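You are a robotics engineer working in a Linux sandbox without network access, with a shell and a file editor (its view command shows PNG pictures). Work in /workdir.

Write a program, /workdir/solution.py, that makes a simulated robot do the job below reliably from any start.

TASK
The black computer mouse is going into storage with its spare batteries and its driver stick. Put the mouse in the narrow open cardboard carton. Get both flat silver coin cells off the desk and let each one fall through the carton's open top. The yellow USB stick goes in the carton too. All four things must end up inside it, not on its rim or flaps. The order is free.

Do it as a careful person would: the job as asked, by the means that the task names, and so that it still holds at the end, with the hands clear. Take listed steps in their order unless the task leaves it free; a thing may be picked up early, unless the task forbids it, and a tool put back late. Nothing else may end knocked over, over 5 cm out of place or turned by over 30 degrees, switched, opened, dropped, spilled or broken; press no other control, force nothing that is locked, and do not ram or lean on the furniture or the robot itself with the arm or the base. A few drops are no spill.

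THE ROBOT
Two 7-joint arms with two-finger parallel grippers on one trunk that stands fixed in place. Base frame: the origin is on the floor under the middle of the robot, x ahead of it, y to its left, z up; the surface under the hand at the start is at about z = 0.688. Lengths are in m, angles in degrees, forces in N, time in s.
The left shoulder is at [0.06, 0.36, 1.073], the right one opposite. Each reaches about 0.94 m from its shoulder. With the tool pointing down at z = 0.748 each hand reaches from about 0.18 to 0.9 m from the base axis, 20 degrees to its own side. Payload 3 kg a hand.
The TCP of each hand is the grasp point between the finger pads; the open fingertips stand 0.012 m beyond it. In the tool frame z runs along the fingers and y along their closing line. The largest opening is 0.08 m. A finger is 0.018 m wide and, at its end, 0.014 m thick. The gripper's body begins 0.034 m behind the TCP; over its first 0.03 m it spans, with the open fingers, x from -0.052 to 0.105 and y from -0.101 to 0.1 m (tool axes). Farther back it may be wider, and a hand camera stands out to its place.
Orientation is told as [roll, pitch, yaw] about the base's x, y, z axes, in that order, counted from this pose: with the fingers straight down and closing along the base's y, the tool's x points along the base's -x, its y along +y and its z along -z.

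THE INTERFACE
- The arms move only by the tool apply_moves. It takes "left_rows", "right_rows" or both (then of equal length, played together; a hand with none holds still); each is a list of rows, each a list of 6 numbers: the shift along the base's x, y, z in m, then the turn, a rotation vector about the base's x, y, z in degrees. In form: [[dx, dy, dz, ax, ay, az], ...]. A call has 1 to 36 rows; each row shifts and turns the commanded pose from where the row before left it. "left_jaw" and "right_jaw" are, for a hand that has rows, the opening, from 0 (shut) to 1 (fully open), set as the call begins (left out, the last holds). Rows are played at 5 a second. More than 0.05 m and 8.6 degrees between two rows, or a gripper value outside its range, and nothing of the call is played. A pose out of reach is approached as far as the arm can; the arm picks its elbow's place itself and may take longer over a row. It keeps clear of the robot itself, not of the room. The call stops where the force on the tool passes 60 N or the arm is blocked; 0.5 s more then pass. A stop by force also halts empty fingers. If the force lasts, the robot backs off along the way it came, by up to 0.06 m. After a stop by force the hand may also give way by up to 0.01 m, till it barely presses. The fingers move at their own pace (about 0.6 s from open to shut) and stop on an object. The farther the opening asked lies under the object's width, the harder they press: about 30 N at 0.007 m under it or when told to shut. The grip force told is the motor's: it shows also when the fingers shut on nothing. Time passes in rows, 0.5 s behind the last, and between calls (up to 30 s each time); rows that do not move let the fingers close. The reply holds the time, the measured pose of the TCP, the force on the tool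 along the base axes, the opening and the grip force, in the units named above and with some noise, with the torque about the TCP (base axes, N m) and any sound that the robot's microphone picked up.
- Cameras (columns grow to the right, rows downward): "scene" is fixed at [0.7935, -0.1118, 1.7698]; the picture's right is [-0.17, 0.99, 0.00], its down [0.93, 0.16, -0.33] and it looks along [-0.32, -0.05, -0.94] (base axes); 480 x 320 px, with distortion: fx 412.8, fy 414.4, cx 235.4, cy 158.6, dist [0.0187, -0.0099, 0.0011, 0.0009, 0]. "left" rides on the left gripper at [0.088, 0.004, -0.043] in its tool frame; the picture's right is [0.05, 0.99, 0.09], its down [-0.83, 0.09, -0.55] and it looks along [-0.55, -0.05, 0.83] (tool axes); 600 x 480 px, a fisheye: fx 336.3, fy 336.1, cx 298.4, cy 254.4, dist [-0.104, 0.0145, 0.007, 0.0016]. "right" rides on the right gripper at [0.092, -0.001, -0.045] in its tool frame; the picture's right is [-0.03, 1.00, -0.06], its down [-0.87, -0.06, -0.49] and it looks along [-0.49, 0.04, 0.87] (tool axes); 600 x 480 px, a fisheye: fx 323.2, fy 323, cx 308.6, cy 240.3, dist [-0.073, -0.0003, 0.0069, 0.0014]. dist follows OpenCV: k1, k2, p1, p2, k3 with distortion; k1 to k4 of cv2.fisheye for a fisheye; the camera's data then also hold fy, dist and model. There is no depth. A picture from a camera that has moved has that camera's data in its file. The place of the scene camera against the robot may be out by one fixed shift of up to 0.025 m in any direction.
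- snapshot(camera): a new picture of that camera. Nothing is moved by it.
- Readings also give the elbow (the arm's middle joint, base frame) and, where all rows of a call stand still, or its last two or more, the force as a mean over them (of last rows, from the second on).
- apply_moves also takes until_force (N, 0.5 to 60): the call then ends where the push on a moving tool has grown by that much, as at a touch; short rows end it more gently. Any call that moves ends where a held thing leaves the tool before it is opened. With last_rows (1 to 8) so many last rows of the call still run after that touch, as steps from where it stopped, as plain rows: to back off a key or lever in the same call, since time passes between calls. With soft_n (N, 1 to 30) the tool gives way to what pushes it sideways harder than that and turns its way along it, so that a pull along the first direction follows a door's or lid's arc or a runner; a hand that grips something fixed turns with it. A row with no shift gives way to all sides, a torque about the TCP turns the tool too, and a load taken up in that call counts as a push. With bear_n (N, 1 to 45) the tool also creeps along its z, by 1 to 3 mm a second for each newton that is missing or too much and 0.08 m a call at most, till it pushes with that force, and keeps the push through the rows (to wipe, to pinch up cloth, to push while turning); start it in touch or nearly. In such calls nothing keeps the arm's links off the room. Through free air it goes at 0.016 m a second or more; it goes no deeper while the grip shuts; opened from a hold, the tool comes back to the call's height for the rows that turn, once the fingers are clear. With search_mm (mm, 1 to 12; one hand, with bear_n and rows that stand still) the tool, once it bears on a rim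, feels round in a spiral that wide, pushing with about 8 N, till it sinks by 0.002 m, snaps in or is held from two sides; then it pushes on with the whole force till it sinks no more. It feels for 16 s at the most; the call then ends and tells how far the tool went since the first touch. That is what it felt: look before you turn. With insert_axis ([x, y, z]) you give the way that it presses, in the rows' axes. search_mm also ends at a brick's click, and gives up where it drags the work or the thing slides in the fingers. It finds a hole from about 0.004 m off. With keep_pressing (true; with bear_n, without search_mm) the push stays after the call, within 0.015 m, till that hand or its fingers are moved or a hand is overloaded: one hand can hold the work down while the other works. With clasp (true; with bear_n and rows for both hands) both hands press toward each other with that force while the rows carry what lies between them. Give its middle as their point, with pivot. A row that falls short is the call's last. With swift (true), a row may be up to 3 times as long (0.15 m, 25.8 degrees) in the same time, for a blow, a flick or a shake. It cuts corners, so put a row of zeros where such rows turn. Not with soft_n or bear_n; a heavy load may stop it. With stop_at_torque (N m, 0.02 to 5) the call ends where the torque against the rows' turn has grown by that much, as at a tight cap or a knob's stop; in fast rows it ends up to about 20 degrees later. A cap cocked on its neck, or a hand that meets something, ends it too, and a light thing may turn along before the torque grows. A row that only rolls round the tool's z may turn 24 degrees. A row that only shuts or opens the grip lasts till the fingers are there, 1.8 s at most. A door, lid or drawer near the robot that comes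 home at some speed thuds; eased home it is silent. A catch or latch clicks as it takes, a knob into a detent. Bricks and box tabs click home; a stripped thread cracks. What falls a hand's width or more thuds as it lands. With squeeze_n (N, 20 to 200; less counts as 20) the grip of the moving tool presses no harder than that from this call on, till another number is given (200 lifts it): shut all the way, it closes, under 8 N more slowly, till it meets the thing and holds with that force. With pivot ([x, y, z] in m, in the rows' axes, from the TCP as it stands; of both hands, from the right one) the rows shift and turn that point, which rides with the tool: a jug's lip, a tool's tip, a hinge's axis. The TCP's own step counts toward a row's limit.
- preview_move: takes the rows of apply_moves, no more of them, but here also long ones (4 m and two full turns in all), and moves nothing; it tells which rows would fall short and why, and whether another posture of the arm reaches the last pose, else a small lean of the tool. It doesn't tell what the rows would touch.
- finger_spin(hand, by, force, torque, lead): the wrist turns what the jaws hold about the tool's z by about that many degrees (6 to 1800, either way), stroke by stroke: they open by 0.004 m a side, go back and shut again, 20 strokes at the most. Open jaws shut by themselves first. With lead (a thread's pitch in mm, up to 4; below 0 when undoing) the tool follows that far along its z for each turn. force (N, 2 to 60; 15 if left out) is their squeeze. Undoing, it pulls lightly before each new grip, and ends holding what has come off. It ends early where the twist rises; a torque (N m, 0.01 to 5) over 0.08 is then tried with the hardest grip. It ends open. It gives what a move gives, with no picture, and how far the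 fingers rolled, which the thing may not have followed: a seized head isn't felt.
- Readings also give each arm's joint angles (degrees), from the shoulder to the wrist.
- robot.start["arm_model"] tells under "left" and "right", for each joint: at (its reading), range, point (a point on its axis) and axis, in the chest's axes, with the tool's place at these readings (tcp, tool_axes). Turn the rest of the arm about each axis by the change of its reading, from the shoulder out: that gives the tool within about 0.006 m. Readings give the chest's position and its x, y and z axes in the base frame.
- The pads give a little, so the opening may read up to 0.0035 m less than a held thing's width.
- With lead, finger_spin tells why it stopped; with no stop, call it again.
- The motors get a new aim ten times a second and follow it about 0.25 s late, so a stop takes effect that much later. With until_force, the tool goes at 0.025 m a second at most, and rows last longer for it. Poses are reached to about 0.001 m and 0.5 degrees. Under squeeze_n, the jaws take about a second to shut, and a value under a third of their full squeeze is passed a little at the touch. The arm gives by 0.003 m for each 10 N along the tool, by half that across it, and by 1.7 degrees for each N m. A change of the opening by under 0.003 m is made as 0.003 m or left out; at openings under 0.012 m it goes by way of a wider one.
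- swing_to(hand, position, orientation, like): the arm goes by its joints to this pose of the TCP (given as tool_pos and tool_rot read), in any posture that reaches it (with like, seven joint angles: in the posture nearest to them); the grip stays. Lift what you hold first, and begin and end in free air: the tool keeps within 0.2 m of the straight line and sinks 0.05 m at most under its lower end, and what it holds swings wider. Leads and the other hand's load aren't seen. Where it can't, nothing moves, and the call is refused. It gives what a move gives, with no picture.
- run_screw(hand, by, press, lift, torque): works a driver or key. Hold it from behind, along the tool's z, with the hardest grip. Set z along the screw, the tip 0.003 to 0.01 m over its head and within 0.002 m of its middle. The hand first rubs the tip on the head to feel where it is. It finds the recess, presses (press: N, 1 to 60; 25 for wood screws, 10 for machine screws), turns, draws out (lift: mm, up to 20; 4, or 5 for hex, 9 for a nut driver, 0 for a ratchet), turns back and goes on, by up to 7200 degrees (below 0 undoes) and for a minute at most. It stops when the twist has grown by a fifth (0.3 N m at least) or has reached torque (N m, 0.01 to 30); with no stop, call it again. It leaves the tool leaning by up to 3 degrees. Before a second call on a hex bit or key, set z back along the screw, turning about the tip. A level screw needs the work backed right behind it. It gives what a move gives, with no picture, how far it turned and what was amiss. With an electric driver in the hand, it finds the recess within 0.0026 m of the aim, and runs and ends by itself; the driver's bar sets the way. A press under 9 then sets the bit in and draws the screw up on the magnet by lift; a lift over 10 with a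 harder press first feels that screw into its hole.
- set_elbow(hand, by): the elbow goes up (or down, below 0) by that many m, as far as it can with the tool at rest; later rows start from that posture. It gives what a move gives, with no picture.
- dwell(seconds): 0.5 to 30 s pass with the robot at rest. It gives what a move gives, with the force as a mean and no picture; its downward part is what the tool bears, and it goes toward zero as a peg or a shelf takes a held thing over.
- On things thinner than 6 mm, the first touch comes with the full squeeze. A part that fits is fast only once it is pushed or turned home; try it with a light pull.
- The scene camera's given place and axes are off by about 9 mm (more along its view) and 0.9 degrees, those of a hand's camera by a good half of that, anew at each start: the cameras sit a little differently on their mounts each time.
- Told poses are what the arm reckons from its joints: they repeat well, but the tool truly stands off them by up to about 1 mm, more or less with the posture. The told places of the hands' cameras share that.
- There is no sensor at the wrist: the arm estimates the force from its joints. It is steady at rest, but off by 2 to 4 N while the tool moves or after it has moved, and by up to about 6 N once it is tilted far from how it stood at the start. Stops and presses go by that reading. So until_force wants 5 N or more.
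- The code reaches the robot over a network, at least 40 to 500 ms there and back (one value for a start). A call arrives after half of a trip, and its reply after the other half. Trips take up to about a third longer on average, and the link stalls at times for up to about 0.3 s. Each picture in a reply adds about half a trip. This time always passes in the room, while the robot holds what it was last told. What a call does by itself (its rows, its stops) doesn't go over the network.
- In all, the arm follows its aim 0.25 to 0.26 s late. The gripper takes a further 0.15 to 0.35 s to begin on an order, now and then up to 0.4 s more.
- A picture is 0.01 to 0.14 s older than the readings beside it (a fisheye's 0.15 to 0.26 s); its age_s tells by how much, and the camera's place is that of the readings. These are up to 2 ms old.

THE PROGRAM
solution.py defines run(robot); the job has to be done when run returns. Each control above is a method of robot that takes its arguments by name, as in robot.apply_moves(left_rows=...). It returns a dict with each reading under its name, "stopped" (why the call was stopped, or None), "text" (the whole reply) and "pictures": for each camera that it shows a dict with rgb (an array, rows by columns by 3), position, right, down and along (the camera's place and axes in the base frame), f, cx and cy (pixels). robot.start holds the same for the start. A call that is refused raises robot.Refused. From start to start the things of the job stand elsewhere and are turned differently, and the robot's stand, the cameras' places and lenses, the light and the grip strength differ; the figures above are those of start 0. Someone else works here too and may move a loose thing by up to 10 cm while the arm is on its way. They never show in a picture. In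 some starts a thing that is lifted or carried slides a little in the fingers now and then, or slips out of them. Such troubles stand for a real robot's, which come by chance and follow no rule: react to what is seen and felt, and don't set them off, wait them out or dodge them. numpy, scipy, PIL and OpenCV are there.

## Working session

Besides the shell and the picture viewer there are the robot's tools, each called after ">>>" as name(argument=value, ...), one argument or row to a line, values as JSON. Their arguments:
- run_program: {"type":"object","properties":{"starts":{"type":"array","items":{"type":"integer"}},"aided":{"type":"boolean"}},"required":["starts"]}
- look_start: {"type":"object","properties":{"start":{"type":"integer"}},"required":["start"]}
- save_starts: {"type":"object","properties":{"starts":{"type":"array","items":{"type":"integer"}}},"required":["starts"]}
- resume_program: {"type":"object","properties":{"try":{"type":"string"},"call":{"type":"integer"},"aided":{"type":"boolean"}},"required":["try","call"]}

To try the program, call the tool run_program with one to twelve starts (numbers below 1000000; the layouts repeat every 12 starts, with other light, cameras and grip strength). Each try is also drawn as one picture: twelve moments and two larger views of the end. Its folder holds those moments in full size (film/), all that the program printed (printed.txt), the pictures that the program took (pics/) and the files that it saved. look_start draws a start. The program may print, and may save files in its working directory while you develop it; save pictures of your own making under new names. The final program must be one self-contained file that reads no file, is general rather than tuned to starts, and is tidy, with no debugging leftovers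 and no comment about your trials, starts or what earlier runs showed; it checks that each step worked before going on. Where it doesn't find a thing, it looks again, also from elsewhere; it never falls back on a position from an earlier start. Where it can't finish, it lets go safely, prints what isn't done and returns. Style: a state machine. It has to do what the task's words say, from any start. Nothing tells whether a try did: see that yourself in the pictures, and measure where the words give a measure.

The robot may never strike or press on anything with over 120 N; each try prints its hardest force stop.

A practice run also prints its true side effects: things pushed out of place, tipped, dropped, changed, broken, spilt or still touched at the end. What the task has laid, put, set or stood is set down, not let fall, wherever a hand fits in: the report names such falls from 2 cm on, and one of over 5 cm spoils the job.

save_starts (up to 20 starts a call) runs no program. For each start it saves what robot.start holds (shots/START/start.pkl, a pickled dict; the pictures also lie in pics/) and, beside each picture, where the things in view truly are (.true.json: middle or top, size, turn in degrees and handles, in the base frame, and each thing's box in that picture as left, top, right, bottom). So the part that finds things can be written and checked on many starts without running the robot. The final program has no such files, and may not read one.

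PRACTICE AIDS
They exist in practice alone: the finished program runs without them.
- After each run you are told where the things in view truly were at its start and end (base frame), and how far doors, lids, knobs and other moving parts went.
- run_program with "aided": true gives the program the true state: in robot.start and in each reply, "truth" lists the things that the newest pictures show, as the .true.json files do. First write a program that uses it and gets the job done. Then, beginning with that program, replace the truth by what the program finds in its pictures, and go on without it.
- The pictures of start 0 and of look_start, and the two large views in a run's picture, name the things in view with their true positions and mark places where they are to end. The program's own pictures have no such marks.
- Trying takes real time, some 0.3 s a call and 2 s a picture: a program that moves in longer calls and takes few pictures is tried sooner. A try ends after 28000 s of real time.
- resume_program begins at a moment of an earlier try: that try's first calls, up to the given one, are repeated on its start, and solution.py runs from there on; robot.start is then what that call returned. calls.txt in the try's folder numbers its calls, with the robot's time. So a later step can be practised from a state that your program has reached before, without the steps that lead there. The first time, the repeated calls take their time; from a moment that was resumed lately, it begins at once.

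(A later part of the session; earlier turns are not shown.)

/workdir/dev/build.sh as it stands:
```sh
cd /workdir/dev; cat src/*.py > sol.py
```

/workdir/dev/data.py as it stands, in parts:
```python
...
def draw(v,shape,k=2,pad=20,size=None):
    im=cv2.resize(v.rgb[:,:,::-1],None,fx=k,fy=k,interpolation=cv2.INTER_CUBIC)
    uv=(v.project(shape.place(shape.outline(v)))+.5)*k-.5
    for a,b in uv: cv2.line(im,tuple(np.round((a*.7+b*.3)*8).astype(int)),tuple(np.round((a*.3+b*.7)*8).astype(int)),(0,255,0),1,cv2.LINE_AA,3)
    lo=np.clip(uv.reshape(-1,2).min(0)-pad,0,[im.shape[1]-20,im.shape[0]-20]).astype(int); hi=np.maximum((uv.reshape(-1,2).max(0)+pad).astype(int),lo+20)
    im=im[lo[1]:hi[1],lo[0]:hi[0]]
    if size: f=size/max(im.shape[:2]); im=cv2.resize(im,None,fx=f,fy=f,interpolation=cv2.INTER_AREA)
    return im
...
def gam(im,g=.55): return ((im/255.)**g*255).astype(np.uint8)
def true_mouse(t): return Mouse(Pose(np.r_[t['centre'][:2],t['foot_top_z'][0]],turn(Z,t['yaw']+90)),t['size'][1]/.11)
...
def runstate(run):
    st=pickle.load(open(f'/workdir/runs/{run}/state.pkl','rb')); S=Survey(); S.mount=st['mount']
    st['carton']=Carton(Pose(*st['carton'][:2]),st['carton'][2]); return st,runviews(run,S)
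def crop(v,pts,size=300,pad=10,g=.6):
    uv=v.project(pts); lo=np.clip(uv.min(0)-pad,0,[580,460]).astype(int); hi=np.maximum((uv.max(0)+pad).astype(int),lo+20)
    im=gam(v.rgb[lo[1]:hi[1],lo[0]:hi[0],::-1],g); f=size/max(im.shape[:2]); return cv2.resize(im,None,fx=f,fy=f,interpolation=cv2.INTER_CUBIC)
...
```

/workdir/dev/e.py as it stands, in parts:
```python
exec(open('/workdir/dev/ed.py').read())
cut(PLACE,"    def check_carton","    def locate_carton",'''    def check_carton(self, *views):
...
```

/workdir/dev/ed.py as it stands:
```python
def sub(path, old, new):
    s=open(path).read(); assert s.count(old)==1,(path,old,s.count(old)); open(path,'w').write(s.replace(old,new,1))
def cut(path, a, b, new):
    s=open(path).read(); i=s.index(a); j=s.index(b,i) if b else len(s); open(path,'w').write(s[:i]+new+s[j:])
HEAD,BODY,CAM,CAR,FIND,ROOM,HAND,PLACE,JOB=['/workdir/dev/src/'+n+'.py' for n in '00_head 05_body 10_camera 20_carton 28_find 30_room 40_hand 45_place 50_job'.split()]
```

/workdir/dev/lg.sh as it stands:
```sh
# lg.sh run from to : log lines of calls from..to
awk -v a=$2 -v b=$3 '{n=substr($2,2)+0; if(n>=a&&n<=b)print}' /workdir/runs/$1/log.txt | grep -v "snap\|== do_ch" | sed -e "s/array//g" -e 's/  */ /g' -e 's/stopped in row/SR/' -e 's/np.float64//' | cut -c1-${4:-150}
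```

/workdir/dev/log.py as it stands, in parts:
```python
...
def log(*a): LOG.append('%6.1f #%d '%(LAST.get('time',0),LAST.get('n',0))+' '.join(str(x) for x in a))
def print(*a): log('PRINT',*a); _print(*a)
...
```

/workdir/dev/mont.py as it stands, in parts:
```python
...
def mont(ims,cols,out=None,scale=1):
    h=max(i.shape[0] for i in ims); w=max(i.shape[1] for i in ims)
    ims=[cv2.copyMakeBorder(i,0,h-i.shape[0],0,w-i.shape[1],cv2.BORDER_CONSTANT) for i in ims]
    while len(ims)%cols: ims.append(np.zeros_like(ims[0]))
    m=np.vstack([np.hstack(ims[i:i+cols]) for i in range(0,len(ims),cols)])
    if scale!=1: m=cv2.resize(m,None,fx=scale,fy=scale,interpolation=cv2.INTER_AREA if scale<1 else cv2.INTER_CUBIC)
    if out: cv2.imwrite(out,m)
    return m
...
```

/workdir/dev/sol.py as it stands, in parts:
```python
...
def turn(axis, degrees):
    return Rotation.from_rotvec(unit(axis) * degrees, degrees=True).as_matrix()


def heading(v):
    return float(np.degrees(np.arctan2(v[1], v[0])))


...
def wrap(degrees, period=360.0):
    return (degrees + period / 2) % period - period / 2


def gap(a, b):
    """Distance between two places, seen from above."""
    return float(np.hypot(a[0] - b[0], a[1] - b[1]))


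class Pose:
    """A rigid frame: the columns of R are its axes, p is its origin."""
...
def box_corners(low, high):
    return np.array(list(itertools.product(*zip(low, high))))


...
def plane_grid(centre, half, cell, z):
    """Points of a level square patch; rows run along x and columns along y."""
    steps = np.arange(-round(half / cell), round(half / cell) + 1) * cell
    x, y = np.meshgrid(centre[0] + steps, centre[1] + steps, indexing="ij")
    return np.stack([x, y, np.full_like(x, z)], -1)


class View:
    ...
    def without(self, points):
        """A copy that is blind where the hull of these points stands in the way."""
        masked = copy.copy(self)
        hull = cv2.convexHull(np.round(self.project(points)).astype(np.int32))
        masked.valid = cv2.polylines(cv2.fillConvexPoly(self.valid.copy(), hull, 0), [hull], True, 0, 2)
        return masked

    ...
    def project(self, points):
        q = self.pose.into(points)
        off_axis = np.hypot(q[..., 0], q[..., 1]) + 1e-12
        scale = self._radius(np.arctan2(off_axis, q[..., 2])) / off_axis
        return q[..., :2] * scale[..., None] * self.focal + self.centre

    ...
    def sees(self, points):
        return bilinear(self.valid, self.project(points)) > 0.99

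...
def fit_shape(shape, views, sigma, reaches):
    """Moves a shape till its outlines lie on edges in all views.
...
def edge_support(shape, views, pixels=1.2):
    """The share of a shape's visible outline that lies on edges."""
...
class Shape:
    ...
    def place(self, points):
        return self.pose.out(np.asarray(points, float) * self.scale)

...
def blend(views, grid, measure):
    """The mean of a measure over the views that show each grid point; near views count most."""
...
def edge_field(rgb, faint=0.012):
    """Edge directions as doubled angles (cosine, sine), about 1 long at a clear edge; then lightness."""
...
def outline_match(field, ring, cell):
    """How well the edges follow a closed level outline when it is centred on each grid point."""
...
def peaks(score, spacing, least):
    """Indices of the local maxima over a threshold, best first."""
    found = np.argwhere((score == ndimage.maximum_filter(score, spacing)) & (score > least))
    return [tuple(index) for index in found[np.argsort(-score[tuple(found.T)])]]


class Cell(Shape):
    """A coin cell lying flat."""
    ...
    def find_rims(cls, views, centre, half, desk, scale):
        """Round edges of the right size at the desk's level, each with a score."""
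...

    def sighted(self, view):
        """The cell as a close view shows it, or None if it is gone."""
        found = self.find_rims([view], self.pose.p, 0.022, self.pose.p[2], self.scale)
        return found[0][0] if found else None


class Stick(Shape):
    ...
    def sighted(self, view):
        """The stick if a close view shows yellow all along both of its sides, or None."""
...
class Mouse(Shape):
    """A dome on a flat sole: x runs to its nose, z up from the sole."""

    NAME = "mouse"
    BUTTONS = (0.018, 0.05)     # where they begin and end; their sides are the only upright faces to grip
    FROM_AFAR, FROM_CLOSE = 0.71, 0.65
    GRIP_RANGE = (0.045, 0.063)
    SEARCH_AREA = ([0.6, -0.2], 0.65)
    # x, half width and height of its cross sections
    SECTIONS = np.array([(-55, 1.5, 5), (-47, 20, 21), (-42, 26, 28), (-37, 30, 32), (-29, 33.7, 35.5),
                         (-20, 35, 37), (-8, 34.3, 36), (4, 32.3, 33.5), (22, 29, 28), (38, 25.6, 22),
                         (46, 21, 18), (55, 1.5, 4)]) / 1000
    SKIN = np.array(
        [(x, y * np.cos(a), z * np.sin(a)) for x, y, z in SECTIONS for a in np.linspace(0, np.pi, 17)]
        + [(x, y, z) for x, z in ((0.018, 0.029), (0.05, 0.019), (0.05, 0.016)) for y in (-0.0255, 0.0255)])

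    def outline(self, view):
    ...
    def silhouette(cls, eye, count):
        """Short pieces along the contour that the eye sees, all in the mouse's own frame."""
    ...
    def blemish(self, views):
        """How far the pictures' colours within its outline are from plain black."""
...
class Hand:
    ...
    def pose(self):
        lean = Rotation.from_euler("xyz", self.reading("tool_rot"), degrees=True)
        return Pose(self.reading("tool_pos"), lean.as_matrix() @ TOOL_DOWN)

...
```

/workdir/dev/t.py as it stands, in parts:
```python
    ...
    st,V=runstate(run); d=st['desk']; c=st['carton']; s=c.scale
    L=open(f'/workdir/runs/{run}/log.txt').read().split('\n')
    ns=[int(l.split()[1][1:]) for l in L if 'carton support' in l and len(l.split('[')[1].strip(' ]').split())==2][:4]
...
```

```bash
cd /workdir && cat dev/mont.py; cat > dev/t1.py <<'E'
from data import *
st,V=runstate('019_start29')
ims=[]
for i in (15,16):
    v=V[i]; im=gam(v.rgb[:,:,::-1],.7).copy()
    c=Cell(Pose([.628,.126,st['desk']]),st['carton'].scale)
    im[v.valid==0]=im[v.valid==0]*np.array([1,.6,.6])
    for u in v.project(c.place(Cell.RING[::10]*1.3)): cv2.circle(im,tuple(np.round(u).astype(int)),1,(0,255,0))
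    print([(x.pose.p,s) for x,s in Cell.find_rims([v],c.pose.p,.022,st['desk'],c.scale)])
    ims.append(im)
cv2.imwrite('/tmp/a.png',np.hstack(ims))
E
python3 dev/t1.py
```

```text
import cv2,numpy as np,sys
def mont(ims,cols,out=None,scale=1):
    h=max(i.shape[0] for i in ims); w=max(i.shape[1] for i in ims)
    ims=[cv2.copyMakeBorder(i,0,h-i.shape[0],0,w-i.shape[1],cv2.BORDER_CONSTANT) for i in ims]
    while len(ims)%cols: ims.append(np.zeros_like(ims[0]))
    m=np.vstack([np.hstack(ims[i:i+cols]) for i in range(0,len(ims),cols)])
    if scale!=1: m=cv2.resize(m,None,fx=scale,fy=scale,interpolation=cv2.INTER_AREA if scale<1 else cv2.INTER_CUBIC)
    if out: cv2.imwrite(out,m)
    return m
if __name__=='__main__':
    mont([cv2.imread(f) for f in sys.argv[4:]],int(sys.argv[2]),sys.argv[1],float(sys.argv[3]))
[(array([0.632 , 0.126 , 0.7258]), 0.9367645978927612)]
[(array([0.636 , 0.125 , 0.7258]), 0.7915250658988953)]
```

View /tmp/a.png

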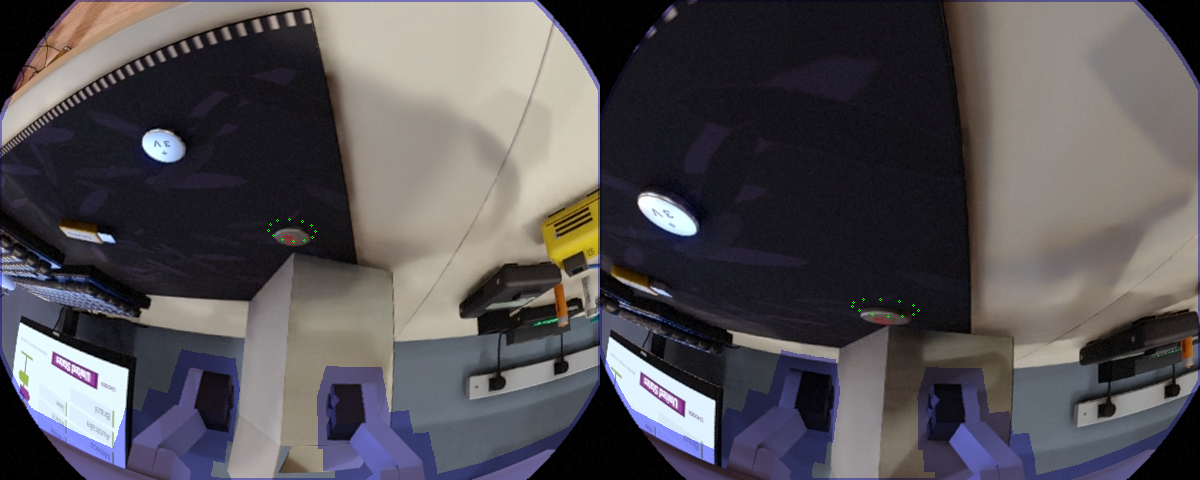

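```bash
cd /workdir && n=$(grep "PRINT release: the mouse" runs/019_start28/log.txt | awk '{print substr($2,2)}'); sh dev/lg.sh 019_start28 $((n-22)) $((n+1)) 170; grep "> find\|== do_se" runs/019_start28/log.txt | tail -12 | cut -c1-150
```

```text
 389.5 #248 apply r [0.5879, -0.5642, 1.1946] [0, 0, 7] w 0.0594 F [0.3, 0.6, -1.1] 
 389.5 #248 == do_hand_over
 391.5 #249 swing r [0.5578, -0.3509, 1.1822] [12, -8, 34] w 0.0594 F [0.4, 1.3, -1.7] 
 393.5 #250 swing r [0.5293, -0.1366, 1.1695] [15, -26, 59] w 0.0588 F [-0.3, 2.3, -2.2] 
 397.9 #251 swing r [0.4995, 0.0769, 1.1576] [0, -45, 90] w 0.0588 F [0.2, 1.6, -3.1] 
 400.2 #252 swing l [0.4595, 0.2774, 1.2558] [-9, -25, -52] w 0.0275 F [1.9, 1.6, 0.5] 
 401.8 #253 swing l [0.5001, 0.1545, 1.2281] [0, -45, -90] w 0.0275 F [-0.1, 0.4, 1.1] 
 403.8 #254 apply l [0.5, 0.1329, 1.2075] [0, -45, -90] w 0.08 F [-0.2, -1.5, 3.6] 
 406.1 #258 refit [0.5 0.0632 1.1373] 45 [24. 1. 26.] 0.84 1
 408.0 #259 apply l [0.5008, 0.119, 1.1937] [-1, -45, -89] w 0.08 F [1.5, 0.2, 1.7] 
 410.6 #260 apply l [0.5003, 0.0972, 1.1717] [-2, -45, -88] w 0.08 F [0.9, 0.5, 2.5] 
 413.4 #261 apply l [0.5001, 0.0972, 1.1718] [-2, -45, -88] w 0.0586 F [0.4, 0.2, 2.8] 
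 415.6 #262 apply r [0.4999, 0.0767, 1.1576] [0, -45, 90] w 0.0798 F [0.9, 2.2, -3.1] 
 418.6 #263 apply r [0.4997, -0.0302, 1.2638] [0, -45, 90] w 0.0798 F [0.2, 2.1, -2.8] 
 420.9 #267 refit [0.5005 0.064 1.1363] 44 [48. 1. 23.] 0.83 1
 420.9 #267 == do_release
 422.8 #268 swing r [0.46, -0.2157, 1.273] [5, -29, 71] w 0.0798 F [1.5, 1.7, -1.3] 
 424.5 #269 swing r [0.4198, -0.4002, 1.2822] [0, -15, 54] w 0.0798 F [0.5, 1.3, -1.2] 
 424.5 #269 > plan (159, '[0.784, 0.244, 0.984][0, -1, 157]', 0.068, [9, 43, 0, 41, 0, 96, -193]) 0.3s
 426.6 #270 swing l [0.6082, 0.147, 1.1696] [14, -21, -134] w 0.0456 F [3.3, -1.6, -1.9] stopped (left hand): the held thing left the tool; the commanded pose is now the 
 426.6 #270 TRUE M [0.663, 0.03, 0.812] 38.0 169
 426.6 #270 PRINT release: the mouse slipped out of the fingers
 426.6 #270 == do_recover
 426.6 #270 == do_inspect
 428.6 #271 swing l [0.5133, 0.2746, 1.2265] [1, -16, -75] w 0.0 F [2.0, -1.1, 1.3] 
 239.8 #148    > find ('USB stick', [([0.5914, 0.0212], 100, 0.81)]) 0.0s
 280.5 #176    > find ('USB stick', [([0.5923, 0.0202], 99, 0.83)]) 0.0s
 357.9 #231    > find ('mouse', [([0.5651, -0.5669], 7, 0.73)]) 2.4s
 459.7 #293    > find ('mouse', []) 1.8s
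 459.7 #293 == do_search
 528.3 #343    > find ('mouse', []) 3.6s
 528.3 #343 == do_search
 600.3 #394    > find ('mouse', []) 3.4s
 600.3 #394 == do_search
 670.7 #444    > find ('mouse', []) 3.4s
 670.7 #444 == do_search
 743.6 #494    > find ('mouse', []) 3.2s
```

```bash
cd /workdir && for r in runs/01[5789]_start*; do grep -B6 "left the tool" $r/log.txt | grep "apply\|swing" | grep -B1 "left the tool" | grep -v "^--" | sed -e 's/  */ /g' | awk -v r=$r '{print substr(r,6),$1,$3,$5,$6,$7,$12}' | paste - - | awk '{$8="";print}'; done | head -30
cat > dev/t1.py <<'E'
from data import *
st,V=runstate('019_start28')
ims=[]
for i,v in enumerate(V):
    if v.r['n']>270 and v.r['n']<345 and v.sees(np.array([.663,.03,.81])):
        ims.append(crop(v,np.array([.663,.03,.81])+box_corners([-.08]*2+[-.02],[.08]*2+[.03]),280))
        t=v.T.get('mouse',None) or t
print(t,len(ims))
mont(ims[:8],4,'/tmp/a.png')
E
python3 dev/t1.py
```

```text
015_start7 101.7 swing [0.6397, 0.0791, 1.044] 0.0192  102.9 swing [0.6466, 0.0765, 1.0424] 0.0067
015_start7 396.2 apply [0.7436, 0.0199, 0.7921] 0.0194  398.7 apply [0.7184, 0.0261, 0.8604] 0.0135
015_start7 496.3 apply [0.738, 0.0186, 0.7921] 0.0192  500.9 apply [0.7139, 0.0243, 1.0471] 0.0133
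015_start7 725.4 apply [0.7197, 0.0098, 0.791] 0.0192  727.9 apply [0.7074, 0.0105, 0.8678] 0.0067
015_start7 1027.8 apply [0.7132, 0.015, 1.0483] 0.0195  1031.7 swing [0.7386, 0.0184, 1.0376] 0.0013
015_start7 1218.3 swing [0.7227, 0.0216, 1.0409] 0.0194  1220.3 swing [0.7273, 0.0208, 1.0366] 0.0037
015_start7 1334.3 swing [0.7196, 0.0249, 1.0398] 0.0194  1336.2 swing [0.7262, 0.0238, 1.0367] 0.0072
015_start7 1531.7 apply [0.7114, -0.0104, 0.7927] 0.0179  1536.2 apply [0.6885, -0.052, 1.0435] 0.0
015_start7 1837.4 apply [0.633, -0.0105, 0.7897] 0.0192  1842.0 apply [0.6327, -0.0103, 1.0309] 0.0
015_start7 1866.9 apply [0.6311, -0.0094, 0.7899] 0.0192  1869.9 apply [0.6305, -0.0093, 0.8828] 0.0051
015_start7 2001.2 swing [0.6435, 0.0817, 1.0439] 0.0194  2003.5 swing [0.6749, 0.0596, 1.041] 0.0058
015_start7 2106.5 swing [0.7455, 0.0495, 1.0411] 0.0192  2108.2 swing [0.7562, 0.0388, 1.0389] 0.0
017_start1 118.4 swing [0.6032, 0.0988, 0.9704] 0.0178  122.9 apply [0.6031, 0.0988, 0.9455] 0.014
017_start5 97.3 apply [0.6292, 0.1264, 0.7418] 0.0181  99.0 apply [0.6148, 0.1282, 0.7676] 0.0069
017_start7 159.5 apply [0.6463, -0.0645, 0.7902] 0.018  163.6 apply [0.6456, -0.0642, 1.0271] 0.0
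017_start7 257.7 apply [0.6317, -0.0105, 1.048] 0.0192  260.9 swing [0.664, -0.0109, 1.0463] 0.0004
018_start9 321.5 apply [0.5529, -0.4763, 0.7258] 0.0518  323.4 apply [0.5525, -0.4762, 0.765] 0.0369
019_start26 419.1 apply [0.701, -0.3526, 0.8248] 0.0583  422.0 apply [0.6993, -0.3535, 0.9059] 0.0527
019_start28 265.2 apply [0.5912, 0.0211, 0.8068] 0.0187  269.5 apply [0.5914, 0.0207, 1.0245] 0.0
019_start28 424.5 swing [0.4198, -0.4002, 1.2822] 0.0798  426.6 swing [0.6082, 0.147, 1.1696] 0.0456
019_start32 195.7 apply [0.7008, 0.026, 0.7711] 0.0192  199.4 apply [0.6978, 0.0247, 0.9283] 0.0152
019_start32 246.7 apply [0.6977, 0.025, 0.7707] 0.0192  250.8 apply [0.6972, 0.0252, 0.9336] 0.0072
019_start34 284.8 swing [0.6651, 0.2083, 0.9596] 0.0179  291.8 apply [0.6647, 0.208, 0.8928] 0.0099
{'name': 'mouse', 'centre': [0.663, 0.03, 0.812], 'size': [0.083, 0.127, 0.043], 'yaw': 38.0, 'tilt': 169, 'foot_top_z': [0.779, 0.845]} 17
```

View /tmp/a.png

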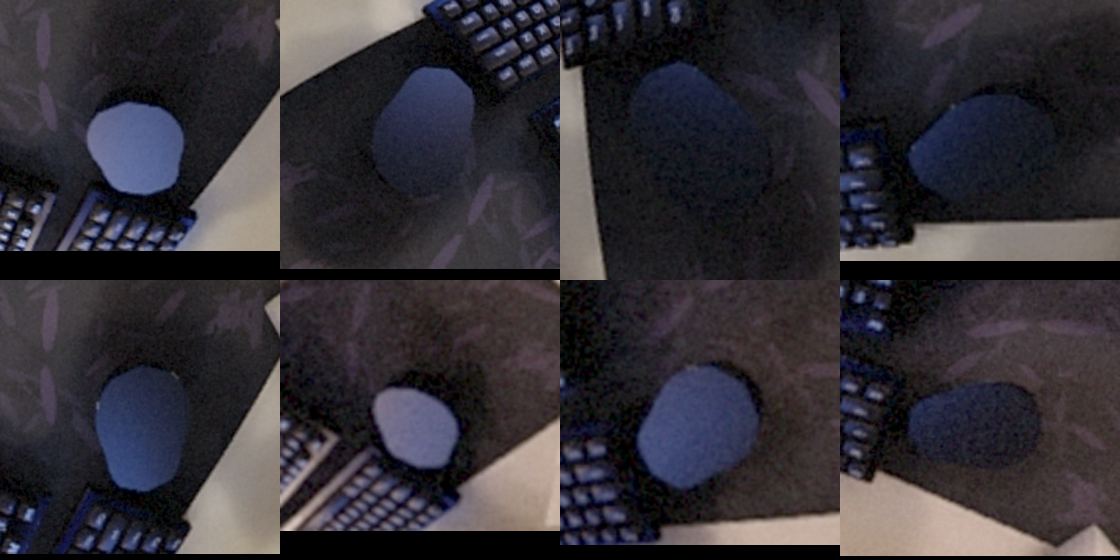

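```bash
cd /workdir && cat dev/src/20_carton.py
```

```text
# ---------------------------------------------------------------- fitting shapes to edges

def desk_height(cloud):
    """The lowest well-filled level of the point cloud above the floor."""
    z = np.sort(cloud[cloud[:, 2] > 0.4, 2])
    if len(z) < 30:
        return None
    count = np.searchsorted(z, z + 0.003) - np.searchsorted(z, z - 0.003)
    height = z[np.argmax(count >= 0.3 * count.max())]
    for _ in range(8):
        height = z[np.abs(z - height) < 0.0025].mean()
    return float(height)


def find_edges(view, pieces, reach):
    """Looks across short 3-D line pieces (n, 2, 3) for an edge within so many pixels.

    Gives the edge's pixel place, its normal, its offset and a strength from 0 to 1."""
    t = np.linspace(0.08, 0.92, 9)[None, :, None]
    uv = view.project(pieces[:, :1] * (1 - t) + pieces[:, 1:] * t)
    normal = unit(uv[:, -1] - uv[:, 0])[:, ::-1] * [1, -1]
    offsets = np.arange(-reach - 2, reach + 2.1, 0.5)
    probe = uv[:, :, None] + offsets[:, None] * normal[:, None, None]
    profile = np.sqrt(bilinear(view.rgb, probe) + np.float32(10))
    steps = profile[:, :, 3:] - profile[:, :, :-3]
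    slope = np.linalg.norm(steps.mean(1), axis=2)
    clutter = steps.var(1).sum(2)[:, 1:-1]
    before, here, after = slope[:, :-2], slope[:, 1:-1], slope[:, 2:]
    at = offsets[1:-4] + 0.75
    strength = here ** 2 / (here ** 2 + 0.2 ** 2 + 0.6 * clutter) * ((here >= before) & (here > after))
    best = (strength * here ** 0.3 * np.exp(-0.5 * (at / (0.7 * reach)) ** 2)).argmax(1)
    before, here, after, strength = (a[np.arange(len(best)), best] for a in (before, here, after, strength))
    offset = at[best] + np.clip(0.25 * (after - before) / (2 * here - before - after + 1e-9), -0.5, 0.5)
    seen = bilinear(view.valid, uv).min(1) > 0.99
    return uv[:, 4] + offset[:, None] * normal, normal, offset, strength * seen


def fit_shape(shape, views, sigma, reaches):
    """Moves a shape till its outlines lie on edges in all views.

    sigma tells how far its place, its turn (radians) and its scale may be off."""
    sigma = np.asarray(sigma, float)

    def moved(x):
        return type(shape)(shape.pose.nudged(x * sigma), shape.scale + x[6] * sigma[6])

    x = np.zeros(7)
    for reach in reaches:
        now, targets = moved(x), []
        for view in views:
            pieces = now.outline(view)
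            if len(pieces):
                uv, normal, _, strength = find_edges(view, now.place(pieces), reach)
                targets.append((view, pieces.mean(1), uv, normal, strength))

        def residuals(y):
            trial, parts = moved(y), [y]
            for view, middles, uv, normal, strength in targets:
                miss = ((view.project(trial.place(middles)) - uv) * normal).sum(1)
                parts.append(strength * miss / np.sqrt(1 + (miss / (0.4 * reach)) ** 2))
            return np.concatenate(parts)

        x = least_squares(residuals, x, method="lm", max_nfev=60).x
    return moved(x)


def edge_support(shape, views, pixels=1.2):
    """The share of a shape's visible outline that lies on edges."""
    total, count = 0.0, 0
    for view in views:
        pieces = shape.place(shape.outline(view))
        pieces = pieces[view.sees(pieces).all(1)]
        if len(pieces):
            _, _, offset, strength = find_edges(view, pieces, 3)
            slack = pixels + 0.25 / np.linalg.norm(pieces[:, 0] - view.pose.p, axis=1)
            total += (strength * (np.abs(offset) < slack)).sum()
            count += len(pieces)
    return total / max(count, 12)


class Shape:
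    """A rigid thing of known proportions, at a pose and a scale."""

    def __init__(self, pose, scale):
        self.pose, self.scale = pose, scale

    def place(self, points):
        return self.pose.out(np.asarray(points, float) * self.scale)

    def own(self, points):
        return self.pose.into(points) / self.scale

    def carried(self, frame):
        """The same shape with its pose taken from within the frame to the outside."""
        return type(self)(frame @ self.pose, self.scale)

    @property
    def points(self):
        return self.place(self.SKIN)


# ---------------------------------------------------------------- the carton

class Carton(Shape):
    """An open box: x runs along it, the lid stands up at +y, a small flap leans in at each end."""

    HALF_LENGTH, HALF_WIDTH, RIM = 0.069, 0.0343, 0.113
    FLAP = (0.048, 0.028, 0.1375)       # top corner of an end flap
    LID = (0.069, 0.0432, 0.178)        # top corner of the lid
    TUCK = (0.051, 0.033, 0.192)        # top corner of the lid's tongue

    @classmethod
    def sheets(cls):
        """The card as parallelograms, each a corner and two sides."""
        a, b, h = cls.HALF_LENGTH, cls.HALF_WIDTH, cls.RIM
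        (fx, fy, fz), (_, ly, lz), (tx, ty, tz) = cls.FLAP, cls.LID, cls.TUCK
        sheets = [[(-a, b, h), (2 * a, 0, 0), (0, ly - b, lz - h)],
                  [(-tx, ly, lz), (2 * tx, 0, 0), (0, ty - ly, tz - lz)]]
        for side in (-1, 1):
            sheets += [[(-a, side * b, 0), (2 * a, 0, 0), (0, 0, h)],
                       [(side * a, -b, 0), (0, 2 * b, 0), (0, 0, h)],
                       [(side * a, -fy, h), (0, 2 * fy, 0), (side * (fx - a), 0, fz - h)]]
        return np.array(sheets, float)

    @classmethod
    def edges(cls):
        """The free edges and folds of the card, cut into short pieces."""
        lines = {}
        for number, (o, u, v) in enumerate(cls.sheets()):
            sides = [(o + v, o + u + v), (o, o + v), (o + u, o + u + v)] + ([(o, o + u)] if number != 1 else [])
            lines.update({tuple(np.round(p + q, 4)): (p, q) for p, q in sides})
        pieces = []
        for p, q in lines.values():
            stops = np.linspace(p, q, 1 + max(1, round(np.linalg.norm(q - p) / 0.024)))
            pieces += zip(stops[:-1], stops[1:])
        return np.array(pieces)

    @classmethod
    def hides_own(cls, eye, points):
        """Whether card lies between the eye and each point, all in the carton's own frame."""
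        o, u, v = cls.sheets().transpose(1, 0, 2)
        to_sheet = np.linalg.inv(np.stack([u, v, unit(np.cross(u, v))], 2))
        near = np.einsum("sij,nsj->nsi", to_sheet, points[:, None] - o)
        far = np.einsum("sij,sj->si", to_sheet, eye - o)
        crosses = (near[..., 2] * far[:, 2] < 0) & (np.abs(near[..., 2]) > 0.001)
        share = near[..., 2:] / np.where(crosses, near[..., 2] - far[:, 2], 1)[..., None]
        at = (near + share * (far - near))[..., :2]
        return (crosses & (np.abs(at - 0.5) < 0.51).all(2)).any(1)

    def hides(self, eye, points):
        return self.hides_own(self.own(eye), self.own(points).reshape(-1, 3))

    def outline(self, view):
        return CARTON_EDGES[~self.hides_own(self.own(view.pose.p), CARTON_EDGES.mean(1))]

    def surface(self, spacing):
        points = []
        for o, u, v in self.sheets():
            i, j = (np.linspace(0, 1, 2 + int(np.linalg.norm(side) / spacing)) for side in (u, v))
            points.append((o + i[:, None, None] * u + j[:, None] * v).reshape(-1, 3))
        return self.place(np.vstack(points))

    def covers(self, points, margin=0.0):
        """Whether points lie over the carton's footprint."""
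        half = np.array([self.HALF_LENGTH, self.HALF_WIDTH]) * self.scale + margin
        return (np.abs(self.pose.into(points)[..., :2]) < half).all(-1)

    def outward(self, point):
        """The outward normal of the wall that faces a point."""
        local = self.own(point)[:2]
        axis = np.argmax(np.abs(local) - (self.HALF_LENGTH, self.HALF_WIDTH))
        return self.pose.R[:, axis] * (1 if local[axis] > 0 else -1)

    @property
    def points(self):
        return self.place(CARTON_EDGES.reshape(-1, 3))

    @property
    def mouth(self):
        return self.place([0, 0, self.FLAP[2]])

    @property
    def top(self):
        return self.pose.p[2] + self.TUCK[2] * self.scale + 0.003


CARTON_EDGES = Carton.edges()


def straight_edge_maps(view, z, directions):
    """The view from straight above: for each direction, where a long light edge runs that way."""
    drop = view.pose.p[2] - z
    cell = drop / 260
    grid = plane_grid(view.pose.p + 0.5 * drop * view.pose.R[:, 2], 1.6 * drop, cell, z)
    rgb, seen = view.colours(grid)
    seen = cv2.erode(seen.astype(np.uint8), np.ones((7, 7), np.uint8))
    image = cv2.GaussianBlur(np.sqrt(rgb + np.float32(10)), (0, 0), 0.9)
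    grey, tint = image.mean(2), image[..., 0] - image[..., 2]
    along_x, along_y = np.gradient(np.dstack([grey, 0.6 * tint]), axis=(0, 1))
    size = np.sqrt((along_x ** 2 + along_y ** 2).sum(2) + np.float32(0.04 ** 2))
    bright = float(np.percentile(grey[seen > 0], 85)) if seen.any() else 1.0
    light = np.clip((cv2.medianBlur(grey, 5) / bright - 0.45) / 0.2, 0, 1)
    weight = (seen * cv2.dilate(light, np.ones((5, 5), np.uint8)) / size)[..., None]
    along_x, along_y = along_x * weight, along_y * weight
    maps = {}
    for direction in directions:
        c, s, _ = map(float, level(direction))
        kernel = np.zeros((29, 29), np.float32)
        for step in np.linspace(-14, 14, 113):
            kernel[round(14 + step * c), round(14 + step * s)] += 1 / 113
        line = cv2.filter2D(cv2.addWeighted(along_y, c, along_x, -s, 0), -1, kernel) ** 2
        line = cv2.dilate(line[..., 0] + line[..., 1], np.ones((5, 5), np.uint8))
        maps[direction] = cv2.GaussianBlur(line, (0, 0), 1.2)[::2, ::2].copy()
    dark = cv2.blur((1 - light) * seen, (7, 7))[::2, ::2].copy()
    return maps, dark, grid[0, 0, :2], 2 * cell


def carton_probes():
    """Points on the carton's level edges: (side that shows it, point, direction or None for dark, weight)."""
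    (fx, _, fz), (_, ly, lz), (_, ty, tz) = Carton.FLAP, Carton.LID, Carton.TUCK
    a, b, h = Carton.HALF_LENGTH, Carton.HALF_WIDTH, Carton.RIM
    probes = []
    for end in (-a, a):
        for side, y, z, weight in (("any", ly, lz, 1), ("any", ty, tz, 1), ("front", -b, h, 1), ("front", -b, 0, 0.5),
                                   ("back", b, h, 1.5), ("back", b, 0, 1)):
            probes += [(side, (0.42 * end, y, z), 0, weight), (side, (1.6 * end, y, z), 0, -0.6 * weight)]
        probes += [("any", (np.sign(end) * fx, 0, fz), 90, 0.7), ("any", (end, 0, h), 90, 0.7),
                   ("any", (end, 0, 0), 90, 0.4), ("any", (0.7 * end, (b + ly) / 2, (h + lz) / 2), None, -1)]
    return probes


def carton_guesses(views, z, centre, half, scales, count):
    """The best places and headings for the carton's level edges, by search on a grid."""
    cell, headings, probes = 0.005, range(0, 360, 5), carton_probes()
    grid = plane_grid(centre, half, cell, z)
    score = np.zeros((len(scales), len(headings)) + grid.shape[:2], np.float32)
    for view in views:
        eye = view.pose.p
        if eye[2] < z + Carton.TUCK[2] * max(scales) + 0.02:
            continue
        maps, dark, origin, map_cell = straight_edge_maps(view, z + Carton.RIM, range(0, 180, 5))
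        for j, yaw in enumerate(headings):
            R = turn(Z, yaw)
            behind = (eye - grid) @ R[:, 1] > 0.08
            for i, scale in enumerate(scales):
                sums = {"any": 0, "front": 0, "back": 0}
                for side, point, direction, weight in probes:
                    first = grid[0, 0] + scale * R @ point
                    zoom = (eye[2] - z - Carton.RIM) / (eye[2] - first[2])
                    row, col = (eye[:2] + zoom * (first - eye)[:2] - origin) / map_cell
                    k = zoom * cell / map_cell
                    source = dark if direction is None else maps[(yaw + direction) % 180]
                    sums[side] += weight * cv2.warpAffine(source, np.array([[k, 0, col], [0, k, row]]), behind.shape,
                                                          flags=cv2.INTER_LINEAR | cv2.WARP_INVERSE_MAP)
                score[i, j] += sums["any"] + np.where(behind, sums["back"], sums["front"])
    best_scale, score = score.argmax(0), score.max(0)
    peaks = np.argwhere(score == ndimage.maximum_filter(score, 3, mode="wrap"))
    peaks = peaks[np.argsort(-score[tuple(peaks.T)])[:count]]
    return [Carton(Pose(grid[row, col], turn(Z, headings[j])), scales[best_scale[j, row, col]]) for j, row, col in peaks]


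def refine_carton(carton, views, reaches=(6, 4, 3, 2), scale_sigma=0.02):
    return fit_shape(carton, views, [0.01, 0.01, 0.0006, 0.006, 0.006, 0.1, scale_sigma], reaches)


def find_carton(views, z, centre, half, scales=(0.94, 1.0, 1.06, 1.12, 1.18, 1.24)):
    """The carton that fits the views best within a square, and how well it fits."""
    guesses = carton_guesses(views, z, centre, half, scales, 200)
    guesses.sort(key=lambda guess: -edge_support(guess, views, 2.5))
    fits = [refine_carton(guess, views, scale_sigma=0.02 if len(scales) > 1 else 0.0003) for guess in guesses[:12]]
    supports = [edge_support(fit, views) for fit in fits]
    return fits[int(np.argmax(supports))], max(supports)
```

```bash
cd /workdir && cp -r dev/src dev/src_v3 && python3 - <<'E'
exec(open('dev/ed.py').read())
cut(FIND,'''    @classmethod
    def find(cls, views, centre, half, desk, scale):
        """Plain black domes''','''    def sighted(self, view):
        """The mouse as''','''    @classmethod
    def find(cls, views, centre, half, desk, scale):
        """Plain black domes of the right outline, each with a score; unusual ways of lying are tried last."""
        found = []
        for rest, looseness in cls.RESTS:
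            found += cls.find_resting(views, centre, half, Pose(desk * Z + scale * rest.p, rest.R), looseness, scale)
            if any(score > cls.FROM_AFAR + 0.03 for _, score in found):
                break
        return found

    @classmethod
    def find_resting(cls, views, centre, half, rest, looseness, scale):
        """Those that have about the height and the tilt of the resting pose."""
        cell, headings, scores = 0.0025, range(0, 360, 10), []
        grid = plane_grid(centre, half, cell, rest.out(0.004 * Z)[2] + 0.002)
        field = cv2.GaussianBlur(blend(views, grid, lambda rgb: edge_field(rgb, 0.025)), (0, 0), 0.8)
        busy = 0.5 * np.hypot(field[..., 0], field[..., 1]) + np.maximum(field[..., 2] - 0.5, 0)
        for yaw in headings:
            ring = cls.silhouette(10 * Z, 160).mean(1) @ turn(Z, yaw).T * scale
            inside = cv2.fillConvexPoly(np.zeros((61, 61), np.float32),
                                        np.round(30 + 0.8 * ring[:, 1::-1] / cell).astype(np.int32), 1)
            scores.append(outline_match(field, ring, cell) - cv2.filter2D(busy, -1, inside / inside.sum()))
        sigma = [0.008, 0.008, 0.0005 + 0.008 * looseness, *[0.002 + 0.15 * looseness] * 2, 0.15, 0.01]
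        for index in peaks(np.max(scores, 0), 15, 0.03)[:8]:
            place, yaw = grid[index], headings[int(np.argmax([score[index] for score in scores]))]
            near = sorted((v for v in views if v.sees(place)), key=lambda v: np.linalg.norm(v.pose.p - place))[:4]
            guesses = [cls(Pose(place * [1, 1, 0], turn(Z, yaw + flip)) @ rest, scale) for flip in (0, 180)]
            best = max((fit_shape(guess, near, sigma, (8, 5, 3, 2)) for guess in guesses),
                       key=lambda fit: edge_support(fit, near))
            yield best, edge_support(best, near) - 0.5 * best.blemish(near) - 0.04 * looseness

''')
sub(FIND,'''    SEARCH_AREA = ([0.6, -0.2], 0.65)
''','''    SEARCH_AREA = ([0.6, -0.15], 0.7)
    # how it may lie, and how loosely that fixes its pose: on its sole, on its back, on top of something
    RESTS = ((Pose(), 0), (Pose(0.034 * Z, turn(Y, 11) @ turn(X, 180)), 0.3), (Pose(0.02 * Z), 1))
''')
E
sh dev/build.sh
cat > dev/t2.py <<'E'
from data import *
import re
from multiprocessing import Pool
def job(a):
    run,n=a
    st,V=runstate(run); c=st['carton']; desk=st['desk']
    L=open(f'/workdir/runs/{run}/log.txt').read().split('\n')
    n0=max(int(l.split()[1][1:]) for l in L if '== do_' in l and int(l.split()[1][1:])<n)
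    views=[v.without(c.points) for v in V if n0<v.r['n']<=n]
    T=[v.T['mouse'] for v in views if 'mouse' in v.T]
    if not T: return f'{run} {n} no truth'
    t=T[-1]; far=len(views)>5
    out=f"{run} {n} nv{len(views)} tilt{t['tilt']}"
    for rest,loose in Mouse.RESTS:
        f=list(Mouse.find_resting(views,*(Mouse.SEARCH_AREA if far else (t['centre'],.2)),Pose(desk*Z+c.scale*rest.p,rest.R),loose,c.scale))
        tr=[(s,m) for m,s in f if gap(m.pose.p,t['centre'])<.03]; fa=[s for m,s in f if gap(m.pose.p,t['centre'])>=.03]
        if tr:
            s,m=max(tr,key=lambda x:x[0]); out+=" | %.2f %s y%d t%d"%(s,np.round((m.place([0,0,.0185])-t['centre'])*1e3).astype(int).tolist(),wrap(heading(m.pose.R[:,0])-t['yaw']-90,180),np.degrees(np.arccos(m.pose.R[2,2])))
        else: out+=' | -'
        out+=' f%.2f'%max(fa,default=0)
    return out.replace(', ',',')
jobs=[]
for run in sys.argv[1:]:
    jobs+=[(run,int(l.split()[1][1:])) for l in open(f'/workdir/runs/{run}/log.txt') if "> find ('mouse'" in l]
with Pool(4) as p:
    for o in p.imap(job,jobs): print(o)
E
nproc; time python3 dev/t2.py 019_start{28,24,25,26,30,33}
```

```text
2
019_start28 28 nv8 tilt0 | 0.82 [1,1,0] y0 t0 f0.70 | 0.61 [-9,9,-6] y-10 t170 f0.63 | 0.80 [1,1,1] y-2 t5 f0.70
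019_start28 231 nv5 tilt0 | 0.73 [1,0,0] y0 t0 f0.51 | 0.55 [-7,6,-3] y-7 t168 f0.53 | 0.57 [1,6,14] y0 t16 f0.51
019_start28 293 nv5 tilt169 | 0.50 [7,-9,4] y4 t0 f0.58 | 0.68 [-1,1,3] y0 t167 f0.50 | 0.54 [6,-3,21] y1 t11 f0.52
019_start28 343 nv12 tilt169 | 0.54 [-2,-15,4] y15 t0 f0.63 | 0.70 [0,2,1] y0 t169 f0.63 | 0.61 [2,-8,22] y2 t18 f0.57
019_start28 394 nv12 tilt169 | 0.53 [-1,-12,4] y6 t0 f0.63 | 0.69 [0,1,1] y0 t169 f0.64 | 0.61 [2,-7,30] y0 t23 f0.56
019_start28 444 nv12 tilt169 | 0.58 [1,-13,4] y7 t0 f0.65 | 0.74 [0,1,1] y0 t169 f0.62 | 0.59 [-4,-6,26] y-3 t19 f0.54
019_start28 494 nv12 tilt169 | - f0.67 | 0.68 [0,1,1] y1 t169 f0.65 | 0.59 [4,-8,22] y3 t16 f0.59
019_start24 29 nv8 tilt0 | 0.91 [1,-1,-2] y-2 t0 f0.73 | 0.66 [3,7,-8] y9 t167 f0.73 | 0.83 [1,-2,-1] y-3 t6 f0.73
019_start24 241 nv12 tilt0 | 0.90 [0,-1,-2] y-1 t0 f0.66 | 0.65 [4,8,-7] y8 t167 f0.64 | 0.84 [1,-2,0] y-3 t7 f0.69
019_start24 306 nv5 tilt0 | 0.83 [0,-1,-2] y0 t0 f0.65 | 0.63 [2,7,-5] y-2 t168 f0.60 | 0.75 [-2,-2,1] y2 t9 f0.58
019_start25 29 nv8 tilt0 | 0.84 [0,-1,-1] y-1 t0 f0.67 | 0.66 [4,10,-6] y12 t167 f0.65 | 0.75 [1,-1,0] y-4 t8 f0.68
019_start25 185 nv5 tilt0 | 0.81 [0,-1,-1] y0 t0 f0.65 | 0.58 [-6,5,-4] y-5 t169 f0.59 | 0.63 [-4,1,5] y1 t16 f0.55
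019_start26 29 nv8 tilt0 | 0.79 [2,3,1] y0 t0 f0.60 | 0.63 [-11,16,-5] y0 t170 f0.58 | 0.71 [1,4,4] y1 t3 f0.65
019_start26 196 nv5 tilt0 | 0.65 [4,5,2] y1 t0 f0.59 | 0.57 [-4,7,-3] y-7 t169 f0.59 | 0.67 [-3,0,6] y2 t11 f0.54
019_start26 233 nv5 tilt0 | 0.68 [1,1,1] y0 t0 f0.61 | 0.55 [-7,6,-3] y-5 t172 f0.55 | 0.56 [-1,6,23] y-3 t14 f0.53
019_start30 29 nv8 tilt0 | 0.84 [-1,0,1] y1 t0 f0.62 | 0.61 [7,8,-5] y9 t167 f0.58 | 0.77 [-1,1,4] y4 t4 f0.54
019_start30 231 nv12 tilt0 | 0.85 [-1,0,1] y1 t0 f0.60 | 0.65 [6,6,-8] y8 t167 f0.60 | 0.76 [-1,0,1] y2 t2 f0.56
019_start30 251 nv5 tilt0 | 0.78 [0,0,1] y0 t0 f0.62 | 0.62 [5,1,-9] y-1 t164 f0.58 | 0.64 [-1,0,9] y1 t8 f0.54
019_start33 29 nv8 tilt0 | 0.82 [-1,-2,0] y-1 t0 f0.68 | 0.58 [1,7,-6] y8 t166 f0.71 | 0.78 [-1,-2,0] y-1 t4 f0.74
019_start33 175 nv5 tilt0 | 0.75 [0,-1,-1] y-1 t0 f0.62 | 0.54 [-7,0,-5] y-1 t169 f0.61 | 0.65 [-1,1,1] y1 t8 f0.60
real	2m8.007s
user	4m0.954s
sys	0m8.826s
```

```bash
cd /workdir && cat > dev/t1.py <<'E'
from data import *
st,V=runstate('019_start26'); c=st['carton']; desk=st['desk']
views=[v for v in V if v.r['n']<=196][-5:]
t=views[-1].T['mouse']
m,s=max(Mouse.find_resting(views,t['centre'],.2,Pose(desk*Z),0,c.scale),key=lambda x:x[1])
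tm=true_mouse(t); print(c.scale,tm.scale,m.scale,desk,tm.pose.p,m.pose.p)
ims=[crop(v,m.points,230,14) for v in views]
print([round(edge_support(m,[v]),2) for v in views],[round(edge_support(tm,[v]),2) for v in views],m.blemish(views))
for v in views:
    w=copy.copy(v); w.rgb=gam(v.rgb,.6); ims.append(draw(w,m,4,56,230))
mont(ims,5,'/tmp/a.png')
E
python3 dev/t1.py; sh dev/lg.sh 019_start26 205 213 140
```

```text
1.1613692667630058 1.1454545454545455 1.1713054953937005 0.7980717976158992 [ 0.676 -0.359  0.797] [ 0.6801 -0.3542  0.7981]
[np.float32(0.77), np.float32(0.82), np.float32(0.59), np.float32(0.73), np.float32(0.74)] [np.float32(0.86), np.float32(0.64), np.float32(0.57), np.float32(0.61), np.float32(0.55)] 0.15564566850662231
 405.2 #205 carton support [0.58]
 407.3 #207 track [ 0.6794 -0.3573 0.7976] 10.7 0.7 0.19
 410.5 #208 apply r [0.7009, -0.3527, 0.8593] [0, -8, 12] w 0.08 F [1.6, 0.7, -2.1] 
 411.9 #210 track [ 0.6816 -0.3575 0.7977] 13.1 0.63 0.24
 416.0 #211 apply r [0.7002, -0.3522, 0.824] [0, -8, 12] w 0.08 F [2.2, 0.3, -2.6] 
 419.1 #212 apply r [0.701, -0.3526, 0.8248] [0, -8, 12] w 0.0583 F [0.4, 2.2, -0.5] 
 419.1 #212 TRUE M [0.675, -0.357, 0.819] -77.0 0 ('right', ([26., -2., 2.]), ([27., 1., 2.]))
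 422.0 #213 apply r [0.6993, -0.3535, 0.9059] [0, -8, 11] w 0.0527 F [0.5, 0.5, -1.4] SR 11 (right hand): the held thing left the tool; the 
 422.0 #213 TRUE M [0.688, -0.349, 0.818] -74.0 0
 422.0 #213 PRINT pick: the mouse slipped out of the fingers
 422.0 #213 == do_recover
```

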